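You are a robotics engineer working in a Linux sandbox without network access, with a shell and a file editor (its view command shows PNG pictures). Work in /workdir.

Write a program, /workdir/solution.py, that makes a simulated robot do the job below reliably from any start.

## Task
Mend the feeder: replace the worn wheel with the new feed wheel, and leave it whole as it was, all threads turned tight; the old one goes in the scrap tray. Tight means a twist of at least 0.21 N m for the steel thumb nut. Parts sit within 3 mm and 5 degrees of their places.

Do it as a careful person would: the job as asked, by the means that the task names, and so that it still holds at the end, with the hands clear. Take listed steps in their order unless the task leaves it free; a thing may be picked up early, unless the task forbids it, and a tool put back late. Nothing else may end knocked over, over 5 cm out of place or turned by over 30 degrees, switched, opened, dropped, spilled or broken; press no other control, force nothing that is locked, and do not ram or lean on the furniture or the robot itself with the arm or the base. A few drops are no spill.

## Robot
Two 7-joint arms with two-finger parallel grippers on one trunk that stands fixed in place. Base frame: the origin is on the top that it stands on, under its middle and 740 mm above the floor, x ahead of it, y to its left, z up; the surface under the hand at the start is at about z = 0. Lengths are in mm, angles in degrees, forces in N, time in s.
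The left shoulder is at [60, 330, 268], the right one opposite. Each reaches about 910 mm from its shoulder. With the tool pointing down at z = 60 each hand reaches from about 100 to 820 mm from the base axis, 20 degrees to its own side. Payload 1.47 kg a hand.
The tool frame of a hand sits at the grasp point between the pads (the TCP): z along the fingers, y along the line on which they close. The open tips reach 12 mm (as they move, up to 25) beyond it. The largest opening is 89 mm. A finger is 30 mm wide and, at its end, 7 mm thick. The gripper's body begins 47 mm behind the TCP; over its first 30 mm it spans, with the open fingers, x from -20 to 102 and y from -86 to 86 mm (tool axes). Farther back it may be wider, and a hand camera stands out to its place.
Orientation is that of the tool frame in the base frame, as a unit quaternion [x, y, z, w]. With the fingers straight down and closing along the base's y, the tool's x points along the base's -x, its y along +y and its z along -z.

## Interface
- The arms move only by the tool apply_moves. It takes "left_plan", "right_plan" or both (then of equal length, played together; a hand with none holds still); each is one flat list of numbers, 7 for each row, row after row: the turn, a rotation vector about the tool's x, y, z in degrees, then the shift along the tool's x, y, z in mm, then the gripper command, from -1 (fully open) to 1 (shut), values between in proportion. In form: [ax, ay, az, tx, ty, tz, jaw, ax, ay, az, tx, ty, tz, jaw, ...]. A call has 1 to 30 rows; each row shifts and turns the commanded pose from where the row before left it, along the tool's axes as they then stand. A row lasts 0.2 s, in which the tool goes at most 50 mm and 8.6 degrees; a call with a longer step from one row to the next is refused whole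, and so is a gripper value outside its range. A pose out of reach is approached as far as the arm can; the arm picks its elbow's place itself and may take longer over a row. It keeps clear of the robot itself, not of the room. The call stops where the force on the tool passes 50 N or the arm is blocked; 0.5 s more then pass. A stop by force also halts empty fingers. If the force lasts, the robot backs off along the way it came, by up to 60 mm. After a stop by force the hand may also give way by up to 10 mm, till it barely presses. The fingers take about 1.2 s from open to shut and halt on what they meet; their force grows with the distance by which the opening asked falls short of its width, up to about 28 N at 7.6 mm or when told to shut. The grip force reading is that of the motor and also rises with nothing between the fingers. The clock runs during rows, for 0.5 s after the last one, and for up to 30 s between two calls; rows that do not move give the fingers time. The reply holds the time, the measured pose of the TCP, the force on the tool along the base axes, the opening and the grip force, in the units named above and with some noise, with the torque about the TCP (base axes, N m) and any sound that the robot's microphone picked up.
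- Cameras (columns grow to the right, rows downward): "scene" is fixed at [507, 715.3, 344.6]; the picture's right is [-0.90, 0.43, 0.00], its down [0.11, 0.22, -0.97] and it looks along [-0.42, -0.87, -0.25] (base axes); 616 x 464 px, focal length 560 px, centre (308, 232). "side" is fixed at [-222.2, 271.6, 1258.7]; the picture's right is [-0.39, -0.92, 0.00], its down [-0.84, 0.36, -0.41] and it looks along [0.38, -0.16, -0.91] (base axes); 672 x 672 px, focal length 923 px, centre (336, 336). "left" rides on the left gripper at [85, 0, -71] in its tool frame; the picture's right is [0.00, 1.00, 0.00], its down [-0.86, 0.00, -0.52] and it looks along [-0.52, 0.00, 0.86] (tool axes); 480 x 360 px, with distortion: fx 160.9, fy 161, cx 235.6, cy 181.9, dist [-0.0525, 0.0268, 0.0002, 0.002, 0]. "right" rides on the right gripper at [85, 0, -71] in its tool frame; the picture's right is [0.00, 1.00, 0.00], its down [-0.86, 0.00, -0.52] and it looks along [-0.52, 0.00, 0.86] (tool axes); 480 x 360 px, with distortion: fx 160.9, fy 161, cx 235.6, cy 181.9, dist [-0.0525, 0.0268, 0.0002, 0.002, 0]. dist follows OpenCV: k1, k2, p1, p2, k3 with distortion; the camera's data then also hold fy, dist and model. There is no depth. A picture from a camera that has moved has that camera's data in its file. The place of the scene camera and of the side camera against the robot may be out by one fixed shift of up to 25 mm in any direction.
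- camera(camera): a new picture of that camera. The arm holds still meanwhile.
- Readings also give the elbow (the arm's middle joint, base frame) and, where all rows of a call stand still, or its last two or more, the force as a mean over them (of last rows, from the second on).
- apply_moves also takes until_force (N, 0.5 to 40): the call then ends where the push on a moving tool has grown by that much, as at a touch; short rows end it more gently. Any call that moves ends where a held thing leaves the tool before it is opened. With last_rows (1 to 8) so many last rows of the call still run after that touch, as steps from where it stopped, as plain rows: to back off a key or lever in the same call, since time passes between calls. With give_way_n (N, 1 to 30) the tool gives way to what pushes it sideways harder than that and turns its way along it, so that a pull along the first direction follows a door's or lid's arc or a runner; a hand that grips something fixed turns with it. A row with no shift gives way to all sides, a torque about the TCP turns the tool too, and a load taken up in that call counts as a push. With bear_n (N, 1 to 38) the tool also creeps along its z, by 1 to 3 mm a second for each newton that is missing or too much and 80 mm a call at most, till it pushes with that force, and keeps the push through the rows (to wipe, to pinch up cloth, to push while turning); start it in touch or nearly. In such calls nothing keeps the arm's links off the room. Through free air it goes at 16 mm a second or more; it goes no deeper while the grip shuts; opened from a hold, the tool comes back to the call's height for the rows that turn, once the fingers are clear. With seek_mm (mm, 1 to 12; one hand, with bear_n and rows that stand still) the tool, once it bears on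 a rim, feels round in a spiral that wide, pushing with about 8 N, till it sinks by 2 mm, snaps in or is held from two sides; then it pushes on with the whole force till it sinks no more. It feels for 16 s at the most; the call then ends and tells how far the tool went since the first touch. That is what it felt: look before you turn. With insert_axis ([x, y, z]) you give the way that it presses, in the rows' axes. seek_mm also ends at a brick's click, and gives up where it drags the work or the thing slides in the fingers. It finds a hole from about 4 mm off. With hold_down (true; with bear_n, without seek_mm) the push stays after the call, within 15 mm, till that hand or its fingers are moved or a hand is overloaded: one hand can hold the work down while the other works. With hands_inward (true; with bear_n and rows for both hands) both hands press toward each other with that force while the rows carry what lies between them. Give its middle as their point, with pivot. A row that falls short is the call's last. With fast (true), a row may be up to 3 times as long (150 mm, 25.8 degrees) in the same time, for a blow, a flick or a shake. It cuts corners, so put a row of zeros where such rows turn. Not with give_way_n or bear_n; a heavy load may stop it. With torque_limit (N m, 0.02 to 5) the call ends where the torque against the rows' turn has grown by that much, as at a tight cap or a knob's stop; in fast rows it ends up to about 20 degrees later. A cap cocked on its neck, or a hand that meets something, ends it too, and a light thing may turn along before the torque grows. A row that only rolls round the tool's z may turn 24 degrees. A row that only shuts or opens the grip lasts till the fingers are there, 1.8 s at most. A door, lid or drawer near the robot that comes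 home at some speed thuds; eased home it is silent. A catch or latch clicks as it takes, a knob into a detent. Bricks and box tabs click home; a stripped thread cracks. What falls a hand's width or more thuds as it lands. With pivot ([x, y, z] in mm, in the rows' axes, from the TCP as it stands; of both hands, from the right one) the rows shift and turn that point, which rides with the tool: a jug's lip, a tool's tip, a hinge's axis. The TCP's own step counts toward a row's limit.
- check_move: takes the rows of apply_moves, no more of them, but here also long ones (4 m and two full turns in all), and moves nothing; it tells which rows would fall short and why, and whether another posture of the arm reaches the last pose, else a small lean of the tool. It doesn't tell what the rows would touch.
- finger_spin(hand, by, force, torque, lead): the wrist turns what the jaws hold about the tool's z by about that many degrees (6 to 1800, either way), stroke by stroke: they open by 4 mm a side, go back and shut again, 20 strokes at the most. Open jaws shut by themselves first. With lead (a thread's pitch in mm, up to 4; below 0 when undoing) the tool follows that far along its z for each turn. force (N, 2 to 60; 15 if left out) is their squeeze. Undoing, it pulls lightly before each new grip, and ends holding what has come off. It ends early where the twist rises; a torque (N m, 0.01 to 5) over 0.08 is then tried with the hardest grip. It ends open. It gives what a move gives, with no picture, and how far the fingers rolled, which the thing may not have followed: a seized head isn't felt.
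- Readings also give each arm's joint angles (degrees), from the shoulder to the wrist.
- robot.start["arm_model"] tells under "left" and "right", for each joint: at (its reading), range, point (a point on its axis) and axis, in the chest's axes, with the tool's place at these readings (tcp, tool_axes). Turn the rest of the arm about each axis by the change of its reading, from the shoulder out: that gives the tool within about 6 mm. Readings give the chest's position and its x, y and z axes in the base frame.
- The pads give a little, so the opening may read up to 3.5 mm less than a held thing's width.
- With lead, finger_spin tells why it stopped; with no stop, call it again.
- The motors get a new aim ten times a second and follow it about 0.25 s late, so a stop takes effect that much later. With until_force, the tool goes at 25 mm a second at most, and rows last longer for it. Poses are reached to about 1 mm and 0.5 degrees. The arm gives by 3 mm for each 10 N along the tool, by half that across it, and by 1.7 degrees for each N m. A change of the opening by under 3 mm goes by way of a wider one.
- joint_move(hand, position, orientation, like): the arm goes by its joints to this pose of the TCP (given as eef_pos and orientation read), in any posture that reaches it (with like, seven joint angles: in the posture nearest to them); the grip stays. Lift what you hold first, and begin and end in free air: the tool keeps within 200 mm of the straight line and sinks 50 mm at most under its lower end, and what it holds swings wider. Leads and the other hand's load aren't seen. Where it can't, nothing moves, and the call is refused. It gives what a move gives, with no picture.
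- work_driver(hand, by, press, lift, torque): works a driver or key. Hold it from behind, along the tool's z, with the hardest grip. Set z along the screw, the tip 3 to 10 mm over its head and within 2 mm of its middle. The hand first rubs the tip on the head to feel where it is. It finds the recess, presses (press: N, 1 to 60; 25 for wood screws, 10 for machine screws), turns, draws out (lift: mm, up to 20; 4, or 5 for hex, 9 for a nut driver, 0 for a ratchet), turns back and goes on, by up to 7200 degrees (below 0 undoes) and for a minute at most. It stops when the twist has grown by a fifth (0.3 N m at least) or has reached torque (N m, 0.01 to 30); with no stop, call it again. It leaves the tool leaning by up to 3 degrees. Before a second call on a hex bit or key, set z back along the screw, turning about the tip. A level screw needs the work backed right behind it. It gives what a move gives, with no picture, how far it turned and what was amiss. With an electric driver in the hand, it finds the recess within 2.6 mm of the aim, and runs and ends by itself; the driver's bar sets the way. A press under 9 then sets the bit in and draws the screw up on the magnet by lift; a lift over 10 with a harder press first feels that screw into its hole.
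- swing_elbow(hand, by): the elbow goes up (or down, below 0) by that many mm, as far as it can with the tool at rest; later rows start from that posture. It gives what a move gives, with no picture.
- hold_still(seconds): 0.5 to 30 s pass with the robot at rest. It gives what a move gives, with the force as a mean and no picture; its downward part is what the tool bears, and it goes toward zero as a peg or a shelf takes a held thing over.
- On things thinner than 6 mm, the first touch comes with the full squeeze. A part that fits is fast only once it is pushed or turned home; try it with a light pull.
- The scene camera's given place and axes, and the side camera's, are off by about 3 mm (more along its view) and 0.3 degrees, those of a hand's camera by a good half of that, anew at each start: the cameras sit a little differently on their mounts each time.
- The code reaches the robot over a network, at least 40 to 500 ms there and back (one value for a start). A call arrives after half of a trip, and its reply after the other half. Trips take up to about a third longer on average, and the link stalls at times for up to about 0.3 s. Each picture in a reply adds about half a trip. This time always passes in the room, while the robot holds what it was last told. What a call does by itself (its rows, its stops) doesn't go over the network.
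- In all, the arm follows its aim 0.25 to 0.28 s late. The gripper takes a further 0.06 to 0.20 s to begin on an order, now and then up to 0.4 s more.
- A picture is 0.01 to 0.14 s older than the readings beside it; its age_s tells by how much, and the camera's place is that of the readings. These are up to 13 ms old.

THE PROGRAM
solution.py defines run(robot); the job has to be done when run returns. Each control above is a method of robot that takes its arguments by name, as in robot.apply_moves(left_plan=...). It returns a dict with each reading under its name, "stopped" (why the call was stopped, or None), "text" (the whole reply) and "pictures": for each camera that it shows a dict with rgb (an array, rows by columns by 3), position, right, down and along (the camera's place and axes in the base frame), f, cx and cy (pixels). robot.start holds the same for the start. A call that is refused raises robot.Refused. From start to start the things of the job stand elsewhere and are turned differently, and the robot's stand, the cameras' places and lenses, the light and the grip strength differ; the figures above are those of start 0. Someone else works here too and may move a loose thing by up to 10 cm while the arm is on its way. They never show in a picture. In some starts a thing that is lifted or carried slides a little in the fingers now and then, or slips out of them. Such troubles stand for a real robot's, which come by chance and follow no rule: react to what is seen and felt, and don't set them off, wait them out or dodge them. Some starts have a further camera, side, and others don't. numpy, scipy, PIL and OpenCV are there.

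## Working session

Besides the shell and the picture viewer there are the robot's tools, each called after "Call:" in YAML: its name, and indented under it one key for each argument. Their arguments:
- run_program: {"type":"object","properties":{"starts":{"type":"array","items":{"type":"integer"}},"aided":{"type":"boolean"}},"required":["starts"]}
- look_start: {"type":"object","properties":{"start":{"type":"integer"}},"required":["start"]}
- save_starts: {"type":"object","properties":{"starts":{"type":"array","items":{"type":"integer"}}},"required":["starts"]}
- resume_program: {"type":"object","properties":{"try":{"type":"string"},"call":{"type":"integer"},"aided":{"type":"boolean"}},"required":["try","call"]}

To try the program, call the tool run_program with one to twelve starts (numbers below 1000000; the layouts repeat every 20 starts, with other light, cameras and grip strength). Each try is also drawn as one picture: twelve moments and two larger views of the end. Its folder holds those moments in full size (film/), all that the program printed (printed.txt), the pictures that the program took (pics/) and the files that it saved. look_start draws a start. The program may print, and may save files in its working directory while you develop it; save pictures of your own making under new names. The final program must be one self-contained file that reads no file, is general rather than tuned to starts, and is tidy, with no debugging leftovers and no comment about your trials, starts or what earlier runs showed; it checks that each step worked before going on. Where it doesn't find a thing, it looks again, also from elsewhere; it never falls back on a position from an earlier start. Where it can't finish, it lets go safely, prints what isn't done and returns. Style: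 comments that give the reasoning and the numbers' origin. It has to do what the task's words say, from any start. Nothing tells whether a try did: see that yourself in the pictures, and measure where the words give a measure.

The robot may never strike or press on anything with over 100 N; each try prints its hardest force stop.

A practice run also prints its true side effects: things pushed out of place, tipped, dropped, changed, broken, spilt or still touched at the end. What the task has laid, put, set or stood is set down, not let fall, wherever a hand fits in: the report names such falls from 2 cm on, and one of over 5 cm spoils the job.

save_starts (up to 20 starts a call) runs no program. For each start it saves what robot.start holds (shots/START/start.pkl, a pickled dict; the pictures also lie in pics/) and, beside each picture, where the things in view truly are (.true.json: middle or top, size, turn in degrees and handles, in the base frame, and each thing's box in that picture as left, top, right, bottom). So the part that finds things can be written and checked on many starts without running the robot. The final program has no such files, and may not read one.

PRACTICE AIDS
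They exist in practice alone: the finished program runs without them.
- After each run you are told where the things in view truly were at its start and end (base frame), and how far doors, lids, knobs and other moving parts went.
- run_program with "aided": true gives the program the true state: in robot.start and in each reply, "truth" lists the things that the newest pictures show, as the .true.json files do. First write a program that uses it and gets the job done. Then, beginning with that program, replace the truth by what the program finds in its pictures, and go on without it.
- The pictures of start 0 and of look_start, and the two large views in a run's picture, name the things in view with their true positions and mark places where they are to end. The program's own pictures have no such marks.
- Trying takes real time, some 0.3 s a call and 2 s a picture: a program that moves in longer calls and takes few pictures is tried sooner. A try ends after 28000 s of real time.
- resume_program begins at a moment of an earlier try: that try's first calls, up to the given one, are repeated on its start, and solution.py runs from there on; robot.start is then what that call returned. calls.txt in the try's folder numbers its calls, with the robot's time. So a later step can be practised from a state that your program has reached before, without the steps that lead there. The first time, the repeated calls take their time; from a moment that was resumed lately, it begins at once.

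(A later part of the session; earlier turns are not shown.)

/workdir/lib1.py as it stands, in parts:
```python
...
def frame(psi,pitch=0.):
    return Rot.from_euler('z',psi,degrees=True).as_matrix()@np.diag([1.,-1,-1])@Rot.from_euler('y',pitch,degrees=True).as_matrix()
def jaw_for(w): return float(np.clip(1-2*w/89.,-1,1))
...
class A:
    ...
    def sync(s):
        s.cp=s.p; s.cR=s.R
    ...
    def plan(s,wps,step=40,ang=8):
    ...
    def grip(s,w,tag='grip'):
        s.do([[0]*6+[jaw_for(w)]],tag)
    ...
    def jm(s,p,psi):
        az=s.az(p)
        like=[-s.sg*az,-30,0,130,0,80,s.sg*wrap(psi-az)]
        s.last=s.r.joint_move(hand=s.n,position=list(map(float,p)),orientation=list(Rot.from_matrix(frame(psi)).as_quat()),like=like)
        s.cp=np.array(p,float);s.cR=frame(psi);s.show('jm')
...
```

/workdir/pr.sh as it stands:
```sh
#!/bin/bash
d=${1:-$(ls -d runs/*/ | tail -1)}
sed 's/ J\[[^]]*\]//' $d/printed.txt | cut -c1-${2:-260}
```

```bash
cd /workdir; ./pr.sh "" 260 | sed 's/STOP=stopped in row/STOP/; s/the force on the tool changed.*/force/; s/e\[[^]]*\]//; s/tl\[[^]]*\]//; s/(.mb nut., .212.0, 252.0, 97.0., -90.0, 0), //'
```

```text
[88.3] fine1 p[212.2 108.1 132.7]  psi 64.5  F[ 0.3 -0.1 -0.6] T[ 0.01 -0.03  0.01] w27.7 g27.5
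[90.3] down p[212.  108.2 127.1]  psi 64.5  F[2.1 1.4 0.5] T[0.08 0.1  0.04] w27.7 g27.9 STOP 7 (left hand): force
      true [('mb nut', [212.0, 108.0, 105.0], 147.0, 0)]
[93.0] turn p[212.1 107.9 126.1]  psi -175.4  F[-0.4 -0.6 -0.3] T[0.05 0.01 0.04] w27.7 g27.8
[93.8] pull p[212.1 107.9 126.1]  psi -175.5  F[ 0.3 -1.4 -3.3] T[ 0.01 -0.02 -0.01] w27.7 g27.9
      true [('mb nut', [212.0, 108.0, 104.0], -93.0, 0)]
[102.6] turn p[212.5 108.  124.8]  psi -175.9  F[2.2 2.  0. ] T[ 0.02 -0.18  0.02] w25.9 g28.0
[110.6] turn p[212.4 108.  125.1]  psi -176.1  F[2.9 0.6 0.2] T[-0.01 -0.08  0.03] w27.6 g28.1
[118.4] turn p[211.9 107.9 124.5]  psi -176.1  F[-5.8  0.6  2.8] T[-0.03  0.08  0.07] w27.5 g28.2
[127.2] turn p[211.  107.9 122.4]  psi -176.2  F[-5.9 -5.2  1.2] T[-0.02  0.26  0.01] w26.2 g27.9
[135.9] turn p[213.3 108.  122.9]  psi -175.8  F[-1.3  0.1  0.4] T[0.   0.04 0.02] w25.9 g27.9
[144.0] turn p[212.  108.2 122.7]  psi -176.0  F[ 0.4 -2.8  0.1] T[0.06 0.04 0.01] w27.7 g28.5
[151.7] turn p[212.5 107.8 120.6]  psi -175.9  F[-0.4  0.   0.3] T[-0.02  0.09  0.03] w27.8 g28.0
[159.7] turn p[212.6 108.  121.4]  psi -176.1  F[ 3.1  0.8 -0.8] T[ 0.02 -0.18  0.04] w26.3 g28.0
[166.2] turn p[212.1 108.  120.9]  psi 17.6  F[-0.4  0.   0.3] T[ 0.04  0.04 -0.13] w26.0 g27.8 STOP 3 (left hand): the torque grew by the amount asked; the commanded pose is now the measured one
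      true [('mb nut', [212.0, 108.0, 97.0], 130.0, 0)]
[169.2] fine1 p[212.3 107.7 118.5]  psi 4.5  F[0.5 0.4 0.3] T[0.03 0.   0.01] w36.2 g0.1
[170.7] grip p[212.3 107.9 118.5]  psi 4.6  F[ 0.6 -0.3  0.9] T[-0.03  0.03  0.07] w27.6 g27.9
[172.2] tight p[212.4 107.9 118.5]  psi 1.7  F[-0.1 -0.9 -0.1] T[ 0.07 -0.06  0.1 ] w27.6 g28.5
[173.8] tight p[212.5 107.9 118.5]  psi -1.3  F[ 0.7 -1.  -0.8] T[0.05 0.   0.08] w27.6 g28.2
[175.4] tight p[212.4 107.8 118.5]  psi -4.4  F[-0.3  0.9  1.4] T[ 0.01 -0.04  0.17] w28.0 g28.1
      true [('mb nut', [212.0, 108.0, 97.0], 128.0, 0)]
[177.1] tight p[212.6 107.8 118.5]  psi -7.6  F[ 0.2 -0.3  0.9] T[-0.08  0.04  0.19] w28.0 g27.7
[178.7] tight p[212.1 107.8 118.4]  psi -10.4  F[ 0.3  0.5 -0.2] T[ 0.05 -0.01  0.07] w28.0 g27.7
[180.3] tight p[212.1 107.8 118.4]  psi -13.4  F[-1.   0.7  0.4] T[-0.06 -0.01  0.13] w27.6 g27.8
      true [('mb nut', [212.0, 108.0, 97.0], 128.0, 0)]
[182.0] tight p[212.2 107.8 118.4]  psi -16.4  F[-0.4  0.3 -0.3] T[-0.05 -0.02  0.06] w27.6 g27.6
[183.6] tight p[212.3 107.7 118.4]  psi -19.5  F[0.7 0.4 0.7] T[ 0.03 -0.01  0.07] w27.1 g27.7
[185.2] tight p[212.2 107.8 118.4]  psi -22.8  F[-0.5  0.1  0.7] T[-0.02  0.02 -0.01] w26.9 g27.4
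      true [('mb nut', [212.0, 108.0, 97.0], 128.0, 0)]
[186.9] tight p[212.2 107.8 118.5]  psi -25.8  F[0.  0.7 0.2] T[ 0.   -0.03 -0.07] w26.2 g27.5
[188.5] tight p[212.3 107.7 118.5]  psi -28.4  F[ 0.8 -0.9  0.2] T[0.05 0.01 0.03] w26.2 g27.5
[190.1] tight p[212.4 107.6 118.5]  psi -31.2  F[ 0.4 -0.4  0.3] T[0.02 0.03 0.33] w26.2 g28.2
      true [('mb nut', [212.0, 108.0, 97.0], 127.0, 0)]
[191.8] tight p[212.2 107.7 118.5]  psi -34.0  F[ 0.  -0.5  0.7] T[-0.03  0.03  0.28] w26.2 g28.4
[193.4] tight p[212.3 107.6 118.4]  psi -37.1  F[ 0.5 -1.1 -0.2] T[-0.05 -0.01  0.28] w26.2 g27.8
[195.0] tight p[212.3 107.6 118.4]  psi -40.2  F[-0.1 -3.4  0.4] T[-0.01 -0.02  0.31] w26.3 g28.2
      true [('mb nut', [212.0, 108.0, 97.0], 120.0, 0)]
[196.7] tight p[212.1 107.8 118.4]  psi -42.8  F[-0.3  0.4  0.8] T[-0.01  0.07  0.37] w26.3 g27.9
[198.3] tight p[212.1 107.7 118.4]  psi -46.0  F[-0.6  0.2  0.3] T[ 0.03 -0.01  0.28] w26.9 g27.6
[199.9] tight p[212.1 107.7 118.4]  psi -49.2  F[0.  0.2 0.4] T[-0.1   0.1   0.23] w27.5 g28.0
      true [('mb nut', [212.0, 108.0, 97.0], 119.0, 0)]
[201.6] tight p[212.1 107.7 118.4]  psi -52.1  F[-0.8 -0.2 -0.4] T[ 0.01 -0.05  0.32] w27.4 g27.4
[203.2] tight p[212.1 107.6 118.4]  psi -55.0  F[ 0.3 -0.4  0. ] T[ 0.08 -0.03  0.15] w27.4 g27.7
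[204.8] tight p[212.1 107.6 118.3]  psi -58.5  F[-0.2 -1.   0.1] T[-0.06  0.04  0.1 ] w28.0 g27.4
      true [('mb nut', [212.0, 108.0, 97.0], 118.0, 0)]
[206.4] tight p[212.1 107.5 118.3]  psi -61.3  F[-0.6 -0.2  0.3] T[-0.04  0.02  0.11] w28.0 g27.7
: [[1.0, 0.0, 0.0], [0.0, 1.0, 0.0], [0.0, 0.0, 1.0]] dict_keys(['stopped', 'text', 'time_s', 'left_eef_pos', 'left_orientation', 'left_wrist_force', 'left_mean force', 'left_wrist_torque', 'left_gripper_width', 'left_grasp_force', 'left_joint angles', 'left_e
[207.7] grip p[212.1 107.5 118.3]  psi -61.8  F[-0.1  0.1  0.5] T[-0.02 -0.04 -0.01] w36.1 g0.1
[209.0] grip p[212.1 107.5 118.3]  psi -61.8  F[ 0.3 -0.7  1.1] T[ 0.04 -0.05 -0.14] w28.2 g28.1
[210.6] loose p[212.1 107.5 118.3]  psi -58.7  F[ 0.2  0.7 -1.1] T[-0.07  0.05 -0.09] w28.2 g27.6
[212.2] loose p[212.2 107.5 118.3]  psi -55.7  F[ 0.1  0.2 -0.6] T[-0.02 -0.03 -0.12] w27.6 g28.4
      true [('mb nut', [212.0, 108.0, 97.0], 119.0, 0)]
[213.9] loose p[212.2 107.5 118.2]  psi -52.8  F[0.4 0.2 0.7] T[0.05 0.   0.02] w27.6 g28.1
[215.5] loose p[212.3 107.6 118.2]  psi -49.5  F[ 0.4 -0.6  0.5] T[ 0.02 -0.04 -0.09] w27.1 g28.2
      true [('mb nut', [212.0, 108.0, 97.0], 119.0, 0)]
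[217.2] loose p[212.3 107.6 118.2]  psi -46.7  F[-0.1 -0.2 -0.5] T[-0.06  0.04 -0.01] w27.1 g27.6
[218.8] loose p[212.3 107.6 118.2]  psi -43.4  F[ 0.3 -0.7 -0.1] T[-0.03  0.06  0.15] w26.3 g27.8
      true [('mb nut', [212.0, 108.0, 97.0], 119.0, 0)]
[220.5] loose p[212.4 107.6 118.2]  psi -40.7  F[ 0.  -0.1 -0.3] T[ 0.01 -0.08 -0.1 ] w26.1 g27.7
[222.1] loose p[212.3 107.8 118.1]  psi -38.0  F[-1.4 -2.7  0.5] T[-0.1  -0.04 -0.15] w26.1 g27.7
      true [('mb nut', [212.0, 108.0, 97.0], 119.0, 0)]
[223.8] loose p[212.1 107.9 118.1]  psi -35.0  F[1.  1.2 0.2] T[ 0.   -0.05 -0.03] w26.1 g28.0
[225.4] loose p[212.1 107.9 118.1]  psi -31.9  F[-0.6  1.   0.5] T[ 0.05 -0.07 -0.2 ] w26.1 g28.4
      true [('mb nut', [212.0, 108.0, 97.0], 124.0, 0)]
[227.1] loose p[212.1 107.9 118.1]  psi -29.0  F[-0.4 -0.6 -0.8] T[ 0.01  0.06 -0.26] w26.1 g28.1
[228.7] loose p[212.1 107.9 118.1]  psi -25.8  F[ 0.4 -0.5  0. ] T[-0.01  0.   -0.1 ] w26.1 g27.6
      true [('mb nut', [212.0, 108.0, 97.0], 130.0, 0)]
[230.0] grip p[212.1 107.9 118.1]  psi -25.8  F[ 0.3 -1.2 -0.9] T[ 0.02 -0.01 -0.03] w36.3 g0.0
[231.0] dz p[211.9 108.9 158.6]  psi -25.8  F[ 0.4  0.8 -0.2] T[-0.03  0.01  0.01] w36.3 g0.1
```

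```bash
cd /workdir; cat > e9.py <<'E'
def chk(h,wps,w):
    h.sync(); j=h.jaw; h.jaw=jaw_for(w)
    rows=h.plan(wps,step=150,ang=30); h.jaw=j
    t=h.r.check_move(**{h.n+'_plan':[float(v) for r in rows for v in r]})['text']
    if 'every row' in t: return '.'
    return 'B' if "robot's body" in t else 'O' if 'other arm' in t else 'J' if 'joint' in t else 'S' if 'itself' in t else '?'+t
def scan(h,p,w,pitch=0,top=200):
    az=h.az(p); out=''
    for phi in range(-150,151,30):
        psi=az+phi; z=frame(psi,pitch)[:,2]; p=np.array(p,float)
        up=p-z*(top-p[2])/-z[2]
        out+=chk(h,[(up,psi,pitch),(p,psi,pitch)],w)
    print(h.n,p,'w',w,'pitch',pitch,'az %.0f'%az,out)
def run(robot):
    L=A(robot,'left');R=A(robot,'right')
    R.jm([250,-560,330],-50)
    L.jm([280,130,250],-42)
    L.grip(0);R.grip(0);L.grip(36);R.grip(36)
    for p in ([112,202,118],[112,58,118],[162,202,118],[212,252,118],[262,302,118],[162,252,118],[162,302,118]): scan(L,p,36)
    scan(L,[112,202,118],89)
    scan(L,[120,130,72],64);scan(L,[146,130,117],30)
    for p in ([58,237,26],[77,218,26],[136,-68,26],[116,-38,26],[141,39,26],[134,77,26],[178,-239,30],[148,-72,30],[401,-95,30]): scan(L,p,66)
    for p in ([58,237,20],[77,218,20]):
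        for pitch in (-45,-30,30,45): scan(L,p,66,pitch)
    L.jm([250,560,330],50)
    R.jm([280,0,250],56)
    for p in ([112,202,118],[112,58,118],[262,302,118],[120,130,72]): scan(R,p,36)
    for p in ([58,237,26],[77,218,26],[136,-68,26],[116,-38,26],[178,-239,30],[148,-72,30]): scan(R,p,66)
    for p in ([58,237,20],[77,218,20]):
        for pitch in (-45,-30,30,45): scan(R,p,66,pitch)
E
cat lib1.py e9.py > solution.py
```

```text
(no output)
```

Call:
run_program:
  starts: [13]

```text
start 13: the program ran to its end; ended at 94 s after 503 calls; force stops 0; side effects: none; picture: runs/011_start13/film.png
truly, at the start (base frame, mm): feeder cover middle [193.0, 130.0, 98.0], turned -90.0 degrees; feed wheel middle [58.0, 237.0, 9.0], turned -20.0 degrees; pinch roller middle [223.0, 130.0, 57.0], turned -90.0 degrees; steel thumb nut middle [162.0, 202.0, 97.0], turned -90.0 degrees; steel thumb nut middle [162.0, 58.0, 97.0], turned -90.0 degrees; worn wheel middle [170.0, 130.0, 57.0], turned -90.0 degrees; scrap tray top [110.0, -185.0, 4.0], turned -55.0 degrees; leaflet middle [425.0, 129.0, 133.0], turned -94.0 degrees
truly, at the end (base frame, mm): feeder cover middle [193.0, 130.0, 98.0], turned -90.0 degrees; feed wheel middle [58.0, 237.0, 9.0], turned -20.0 degrees; pinch roller middle [223.0, 130.0, 57.0], turned -90.0 degrees; steel thumb nut middle [162.0, 202.0, 97.0], turned -90.0 degrees; steel thumb nut middle [162.0, 58.0, 97.0], turned -90.0 degrees; worn wheel middle [170.0, 130.0, 57.0], turned -90.0 degrees; scrap tray top [110.0, -185.0, 4.0], turned -55.0 degrees; leaflet middle [425.0, 129.0, 133.0], turned -94.0 degrees; scrap tray middle [110.0, -185.0, 14.0], turned -55.0 degrees
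O
left [148. -72.  30.] w 66 pitch 0 az -78 ...........
left [401. -95.  30.] w 66 pitch 0 az -51 ...........
left [ 58. 237.  20.] w 66 pitch -45 az -91 BBBBB..BBBB
left [ 58. 237.  20.] w 66 pitch -30 az -91 BBBBB..BBBB
left [ 58. 237.  20.] w 66 pitch 30 az -91 BBBBBBBBBBB
left [ 58. 237.  20.] w 66 pitch 45 az -91 .BBBBBBBBBB
left [ 77. 218.  20.] w 66 pitch -45 az -81 BBBBB...BBB
left [ 77. 218.  20.] w 66 pitch -30 az -81 BBB.B...BBB
left [ 77. 218.  20.] w 66 pitch 30 az -81 ..BBBBBBB..
left [ 77. 218.  20.] w 66 pitch 45 az -81 ..BBBBBBBBB
[61.3] jm p[249.2 560.2 330.2] e[-0.8  0.2  0.2] psi 50.1 tl[0.16 0.2 ] F[ 0.1 -0.9 -0.3] T[ 0.   -0.01 -0.02] w36.0 g0.0 J[-50.0, -35.6, -0.4, 131.8, -0.2, 83.6, -0.2]
[64.0] jm p[279.6   1.2 249.5] e[-0.4  1.2 -0.5] psi 56.1 tl[ 0.05 -0.1 ] F[-0.3  0.3  0.1] T[-0.01  0.03  0.  ] w36.2 g0.1 J[41.5, -15.0, 13.7, 128.5, 3.7, 66.3, -2.8]
right [112. 202. 118.] w 36 pitch 0 az 84 OOOOOOOOOOO
right [112.  58. 118.] w 36 pitch 0 az 82 ...........
right [262. 302. 118.] w 36 pitch 0 az 72 .........OO
right [120. 130.  72.] w 36 pitch 0 az 83 .....OOO...
right [ 58. 237.  26.] w 66 pitch 0 az 90 OOOOOOOOOOO
right [ 77. 218.  26.] w 66 pitch 0 az 88 OOOOOOOOOOO
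right [136. -68.  26.] w 66 pitch 0 az 74 ...........
right [116. -38.  26.] w 66 pitch 0 az 79 ........B..
right [ 178. -239.   30.] w 66 pitch 0 az 38 BJJJJJJJJJB
right [148. -72.  30.] w 66 pitch 0 az 71 ...........
right [ 58. 237.  20.] w 66 pitch -45 az 90 .BB?right hand would fall short: row 3, 4, 5 (row 3: the arm is stretched; short by 107.0 mm and 17.0 degrees; no clear posture reaches the last pose from here)OOOOOOB
right [ 58. 237.  20.] w 66 pitch -30 az 90 .BOOOOOOOOB
right [ 58. 237.  20.] w 66 pitch 30 az 90 OOOOOOOOOOO
right [ 58. 237.  20.] w 66 pitch 45 az 90 OOBBB..BO?right hand would fall short: row 6, 7, 8 (row 6: the arm is stretched; short by 52.0 mm and 25.0 degrees; no clear posture reaches the last pose from here)O
right [ 77. 218.  20.] w 66 pitch -45 az 88 ..B?right hand would fall short: row 3, 4, 5 (row 3: the arm is stretched; short by 88.0 mm and 15.0 degrees; no clear posture reaches the last pose from here)OOOOOOB
right [ 77. 218.  20.] w 66 pitch -30 az 88 ..OOOOOOOOB
right [ 77. 218.  20.] w 66 pitch 30 az 88 OOOBB.BOOOO
right [ 77. 218.  20.] w 66 pitch 45 az 88 OOBBB...B?right hand would fall short: row 6, 7, 8 (row 6: the arm is stretched; short by 41.0 mm and 21.0 degrees; no clear posture reaches the last pose from here)O
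```

```bash
cd /workdir; ./pr.sh "" 200
```

```text
[3.9] jm p[ 249.8 -560.   329.9] e[-0.2  0.  -0.1] psi -50.1 tl[ 0.16 -0.2 ] F[0.1 0.5 0.7] T[0.06 0.01 0.  ] w88.7 g0.0
[7.4] jm p[280.1 129.9 249.8] e[ 0.1 -0.1 -0.2] psi -42.1 tl[-0.07  0.15] F[ 0.6  0.2 -0.1] T[-0.01  0.    0.  ] w88.8 g0.1
[9.5] grip p[280.2 129.8 250. ] e[ 0.2 -0.2  0. ] psi -42.1 tl[-0.07  0.15] F[-0.3 -0.9 -0.4] T[0.   0.04 0.  ] w0.3 g19.1
[11.5] grip p[ 249.9 -560.   330. ] e[-0.1  0.   0. ] psi -49.9 tl[ 0.01 -0.26] F[-0.1  0.7  0.4] T[-0.02  0.   -0.04] w0.0 g19.8
[13.0] grip p[280.2 129.8 249.9] e[ 0.2 -0.2 -0.1] psi -42.1 tl[-0.07  0.15] F[-0.3 -0.6  0. ] T[ 0.02 -0.04 -0.02] w36.0 g0.0
[14.5] grip p[ 249.9 -560.   330. ] e[-0.1  0.   0. ] psi -49.9 tl[ 0.01 -0.26] F[0.  0.3 0.4] T[-0.02  0.01 -0.03] w36.2 g0.2
left [112. 202. 118.] w 36 pitch 0 az -68 B.........B
left [112.  58. 118.] w 36 pitch 0 az -79 ...........
left [162. 202. 118.] w 36 pitch 0 az -51 ...........
left [212. 252. 118.] w 36 pitch 0 az -27 ...........
left [262. 302. 118.] w 36 pitch 0 az -8 ...........
left [162. 252. 118.] w 36 pitch 0 az -37 BBB.BB..B.B
left [162. 302. 118.] w 36 pitch 0 az -15 BBBBBBBBBBB
left [112. 202. 118.] w 89 pitch 0 az -68 B.........B
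left [120. 130.  72.] w 64 pitch 0 az -73 ...........
left [146. 130. 117.] w 30 pitch 0 az -67 ...........
left [ 58. 237.  26.] w 66 pitch 0 az -91 BBBBBBBBBBB
left [ 77. 218.  26.] w 66 pitch 0 az -81 BBBBBBBBBBB
left [136. -68.  26.] w 66 pitch 0 az -79 ...........
left [116. -38.  26.] w 66 pitch 0 az -81 .B.........
left [141.  39.  26.] w 66 pitch 0 az -74 ...........
left [134.  77.  26.] w 66 pitch 0 az -74 ...........
left [ 178. -239.   30.] w 66 pitch 0 az -78 OOOOOOOOOOO
left [148. -72.  30.] w 66 pitch 0 az -78 ...........
left [401. -95.  30.] w 66 pitch 0 az -51 ...........
left [ 58. 237.  20.] w 66 pitch -45 az -91 BBBBB..BBBB
left [ 58. 237.  20.] w 66 pitch -30 az -91 BBBBB..BBBB
left [ 58. 237.  20.] w 66 pitch 30 az -91 BBBBBBBBBBB
left [ 58. 237.  20.] w 66 pitch 45 az -91 .BBBBBBBBBB
left [ 77. 218.  20.] w 66 pitch -45 az -81 BBBBB...BBB
left [ 77. 218.  20.] w 66 pitch -30 az -81 BBB.B...BBB
left [ 77. 218.  20.] w 66 pitch 30 az -81 ..BBBBBBB..
left [ 77. 218.  20.] w 66 pitch 45 az -81 ..BBBBBBBBB
[61.3] jm p[249.2 560.2 330.2] e[-0.8  0.2  0.2] psi 50.1 tl[0.16 0.2 ] F[ 0.1 -0.9 -0.3] T[ 0.   -0.01 -0.02] w36.0 g0.0
[64.0] jm p[279.6   1.2 249.5] e[-0.4  1.2 -0.5] psi 56.1 tl[ 0.05 -0.1 ] F[-0.3  0.3  0.1] T[-0.01  0.03  0.  ] w36.2 g0.1
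right [112. 202. 118.] w 36 pitch 0 az 84 OOOOOOOOOOO
right [112.  58. 118.] w 36 pitch 0 az 82 ...........
right [262. 302. 118.] w 36 pitch 0 az 72 .........OO
right [120. 130.  72.] w 36 pitch 0 az 83 .....OOO...
right [ 58. 237.  26.] w 66 pitch 0 az 90 OOOOOOOOOOO
right [ 77. 218.  26.] w 66 pitch 0 az 88 OOOOOOOOOOO
right [136. -68.  26.] w 66 pitch 0 az 74 ...........
right [116. -38.  26.] w 66 pitch 0 az 79 ........B..
right [ 178. -239.   30.] w 66 pitch 0 az 38 BJJJJJJJJJB
right [148. -72.  30.] w 66 pitch 0 az 71 ...........
right [ 58. 237.  20.] w 66 pitch -45 az 90 .BB?right hand would fall short: row 3, 4, 5 (row 3: the arm is stretched; short by 107.0 mm and 17.0 degrees; no clear posture reaches the last pose from h
right [ 58. 237.  20.] w 66 pitch -30 az 90 .BOOOOOOOOB
right [ 58. 237.  20.] w 66 pitch 30 az 90 OOOOOOOOOOO
right [ 58. 237.  20.] w 66 pitch 45 az 90 OOBBB..BO?right hand would fall short: row 6, 7, 8 (row 6: the arm is stretched; short by 52.0 mm and 25.0 degrees; no clear posture reaches the last pose fr
right [ 77. 218.  20.] w 66 pitch -45 az 88 ..B?right hand would fall short: row 3, 4, 5 (row 3: the arm is stretched; short by 88.0 mm and 15.0 degrees; no clear posture reaches the last pose from he
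right [ 77. 218.  20.] w 66 pitch -30 az 88 ..OOOOOOOOB
right [ 77. 218.  20.] w 66 pitch 30 az 88 OOOBB.BOOOO
right [ 77. 218.  20.] w 66 pitch 45 az 88 OOBBB...B?right hand would fall short: row 6, 7, 8 (row 6: the arm is stretched; short by 41.0 mm and 21.0 degrees; no clear posture reaches the last pose fr
```

```bash
cd /workdir; ls; cat lib1.py; cat tab.py; cat mont.py; cat pk.py; cat pr.sh
```

```text
e1.py
e2.py
e3.py
e4.py
e5.py
e6.py
e7.py
e8.py
e9.py
lib0.py
lib1.py
mont.py
pics
pk.py
pr.sh
runs
shots
solution.py
start0
tab.py
v
import numpy as np, cv2, pickle, time
from scipy.spatial.transform import Rotation as Rot
np.set_printoptions(precision=2, suppress=True, linewidth=200)
def wrap(a): return (a+180.)%360.-180.
def frame(psi,pitch=0.):
    return Rot.from_euler('z',psi,degrees=True).as_matrix()@np.diag([1.,-1,-1])@Rot.from_euler('y',pitch,degrees=True).as_matrix()
def jaw_for(w): return float(np.clip(1-2*w/89.,-1,1))
def tip(w): return float(np.interp(w,[0,10,22,28,40,52,60,70,89],[24.3,25.1,25.4,25.1,24.3,22.7,21.2,18.8,12.4]))
class A:
    def __init__(s,robot,n):
        s.r=robot;s.n=n;s.sg=1 if n=='left' else -1;s.last=robot.start
        s.jaw=jaw_for(s.w) if s.last[n+'_grasp_force']<10 else 1.
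        s.sync()
    def sync(s):
        s.cp=s.p; s.cR=s.R
    p=property(lambda s:np.array(s.last[s.n+'_eef_pos'],float))
    R=property(lambda s:Rot.from_quat(s.last[s.n+'_orientation']).as_matrix())
    w=property(lambda s:s.last[s.n+'_gripper_width'])
    F=property(lambda s:np.array(s.last[s.n+'_wrist_force']))
    T=property(lambda s:np.array(s.last[s.n+'_wrist_torque']))
    def hp(s,R):
        psi=np.degrees(np.arctan2(R[0,1],-R[1,1]))
        z=Rot.from_euler('z',-psi,degrees=True).as_matrix()@R[:,2]
        return psi,np.degrees(np.arctan2(z[0],-z[2]))
    psi=property(lambda s:s.hp(s.R)[0])
    def az(s,p): return np.degrees(np.arctan2(p[1]-330*s.sg,p[0]-60))
    def plan(s,wps,step=40,ang=8):
        p0,R0=s.cp,s.cR;rows=[]
        for p,psi,pitch in wps:
            p=np.array(p,float)
            ps0,pi0=s.hp(R0)
            turn=wrap(psi-s.az(p))+s.az(p)-wrap(ps0-s.az(p0))-s.az(p0)
            d=np.linalg.norm(p-p0)
            n=max(1,int(np.ceil(max(d/step,np.hypot(turn,pitch-pi0)/ang))))
            pa,Ra=p0,R0
            for i in range(1,n+1):
                pb=p0+(p-p0)*i/n;Rb=frame(ps0+turn*i/n,pi0+(pitch-pi0)*i/n)
                rows.append([*Rot.from_matrix(Ra.T@Rb).as_rotvec(degrees=True),*(Ra.T@(pb-pa)),s.jaw])
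                pa,Ra=pb,Rb
            p0,R0=pa,Ra
        return rows
    def do(s,rows,tag=None,**kw):
        for i in range(0,len(rows),30):
            part=rows[i:i+30]
            s.last=s.r.apply_moves(**{s.n+'_plan':[float(v) for r in part for v in r]},**kw)
            for r in part:
                s.cp=s.cp+s.cR@np.array(r[3:6],float); s.cR=s.cR@Rot.from_rotvec(r[:3],degrees=True).as_matrix()
            s.jaw=part[-1][6]
            if s.last['stopped'] or 'bear_n' in kw or 'give_way_n' in kw: s.sync(); break
            if np.linalg.norm(s.cp-s.p)>8: print('SHORT',s.cp,s.last['text'].split('chest axes')[1]); s.sync(); break
        if tag: s.show(tag)
        return s.last
    def go(s,p,psi,pitch=0,step=40,w=None,tag='go',**kw):
        if w is not None: s.jaw=jaw_for(w)
        s.sync()
        return s.do(s.plan([(p,psi,pitch)],step),tag,**kw)
    def dz(s,d,step=20,tag='dz',**kw):
        n=int(np.ceil(abs(d)/step)); v=s.cR.T@np.array([0,0,d/n])
        return s.do([[0,0,0,*v,s.jaw]]*n,tag,**kw)
    def fine(s,p,psi,tol=.4,n=5):
        p=np.array(p,float)
        s.go(p,psi,tag=None)
        for i in range(n):
            e=p-s.p
            if np.abs(e[:2]).max()<tol and abs(e[2])<1: break
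            s.do([[0,0,0,*(s.cR.T@e*.7),s.jaw]])
        s.show('fine%d'%i)
    def grip(s,w,tag='grip'):
        s.do([[0]*6+[jaw_for(w)]],tag)
    def still(s,t=1.,tag='still'):
        s.last=s.r.hold_still(seconds=t); s.show(tag)
    def jm(s,p,psi):
        az=s.az(p)
        like=[-s.sg*az,-30,0,130,0,80,s.sg*wrap(psi-az)]
        s.last=s.r.joint_move(hand=s.n,position=list(map(float,p)),orientation=list(Rot.from_matrix(frame(psi)).as_quat()),like=like)
        s.cp=np.array(p,float);s.cR=frame(psi);s.show('jm')
    def show(s,t):
        l=s.last;n=s.n
        print(f"[{l['time_s']:.1f}] {t} p{s.p} e{s.p-s.cp} psi {s.psi:.1f} tl{s.R[:2,2]*57.3} F{s.F} T{s.T} w{s.w} g{l[n+'_grasp_force']} J{l[n+'_joint angles']}"+(f" STOP={l['stopped'][:110]}" if l['stopped'] else '')+''.join(f' {k}={l[k]}' for k in l if k not in KEYS and not k.startswith('stopped')))
    def pic(s,name,cam=None):
        r=s.r.camera(camera=cam or s.n)
        r['pose']=(s.p,s.R,s.w)
        pickle.dump(r,open(name+'.pkl','wb'))
        return r
KEYS={'stopped','text','time_s','chest position','chest axes','pictures','truth','arm_model'}|{h+k for h in('left','right') for k in ('_eef_pos','_orientation','_wrist_force','_wrist_torque','_gripper_width','_grasp_force','_joint angles','_elbow'," joints allow a turn about the tool's z of",'_mean force')}
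def tr(r,*names):
    print('      true',[(t['name'][-6:],t['centre'],t['yaw'],t['tilt']) for t in r.get('truth',[]) if 'centre' in t and any(n in t['name'] for n in names)])
def find(r,name):
    return [np.array(t['centre']) for t in r['truth'] if t['name']==name and 'centre' in t]
def roll(h,deg,lead=0.,jaw=None,step=24):
    n=int(np.ceil(abs(deg)/step))
    return [[0,0,deg/n,0,0,lead*deg/360/n,h.jaw if jaw is None else jaw]]*n
def setdown(h,xy,zt,psi,w,ztravel=170):
    h.sync()
    h.do(h.plan([([h.cp[0],h.cp[1],ztravel],h.psi,0),([xy[0],xy[1],ztravel],psi,0),([xy[0],xy[1],zt+6],psi,0)]),'carry')
    h.dz(-12,2,'touch',until_force=2.5)
    h.grip(w)
    h.go([xy[0],xy[1],ztravel],psi)
import json,glob,pickle,numpy as np
for s in range(20):
    st=pickle.load(open(f'shots/{s}/start.pkl','rb'))
    print('== start',s,'L',st['left_eef_pos'],st['left_orientation'],'R',st['right_eef_pos'],st['right_orientation'],'chest',st['chest position'],st['chest axes'][0])
    cams=[k for k in ('scene','side','left','right') if k in st or k in st.get('pictures',{})]
    P=st.get('pictures',st)
    for c in cams:
        if c in('scene','side'): print('   ',c,P[c]['position'],P[c]['along'],P[c]['f'],P[c]['rgb'].shape)
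    print('   ',P['left']['f'],P['left']['rgb'].shape, P['left'].get('dist'))
    seen={}
    for f in glob.glob(f'shots/{s}/pics/*.true.json'):
        for t in json.load(open(f))['things']:
            if 'centre' in t: seen[(t['name'],tuple(t['centre']))]=t
    for k in sorted(seen): t=seen[k]; print('      ',t['name'],t['centre'],t['size'],t['yaw'])
import sys,cv2,numpy as np
# usage: mont.py out cols scale [crop x0,y0,x1,y1|-] files...
out,cols,sc,crop=sys.argv[1],int(sys.argv[2]),float(sys.argv[3]),sys.argv[4]
ims=[]
for f in sys.argv[5:]:
    im=cv2.imread(f)
    if crop!='-':
        x0,y0,x1,y1=map(int,crop.split(',')); im=im[y0:y1,x0:x1]
    im=cv2.resize(im,None,fx=sc,fy=sc,interpolation=cv2.INTER_CUBIC if sc>1 else cv2.INTER_AREA)
    cv2.putText(im,'/'.join(f.split('/')[-3::2])[-34:],(3,14),0,0.45,(255,0,255),1)
    ims.append(im)
h=max(i.shape[0] for i in ims);w=max(i.shape[1] for i in ims)
ims=[cv2.copyMakeBorder(i,0,h-i.shape[0],0,w-i.shape[1],0) for i in ims]
while len(ims)%cols: ims.append(np.zeros_like(ims[0]))
cv2.imwrite(out,np.vstack([np.hstack(ims[i:i+cols]) for i in range(0,len(ims),cols)]))
import sys,pickle,cv2,os
# dump pkl pictures as png next to them
for f in sys.argv[1:]:
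    r=pickle.load(open(f,'rb'))
    for c,p in r['pictures'].items(): cv2.imwrite(f[:-4]+'.png',p['rgb'][:,:,::-1])
#!/bin/bash
d=${1:-$(ls -d runs/*/ | tail -1)}
sed 's/ J\[[^]]*\]//' $d/printed.txt | cut -c1-${2:-260}
```

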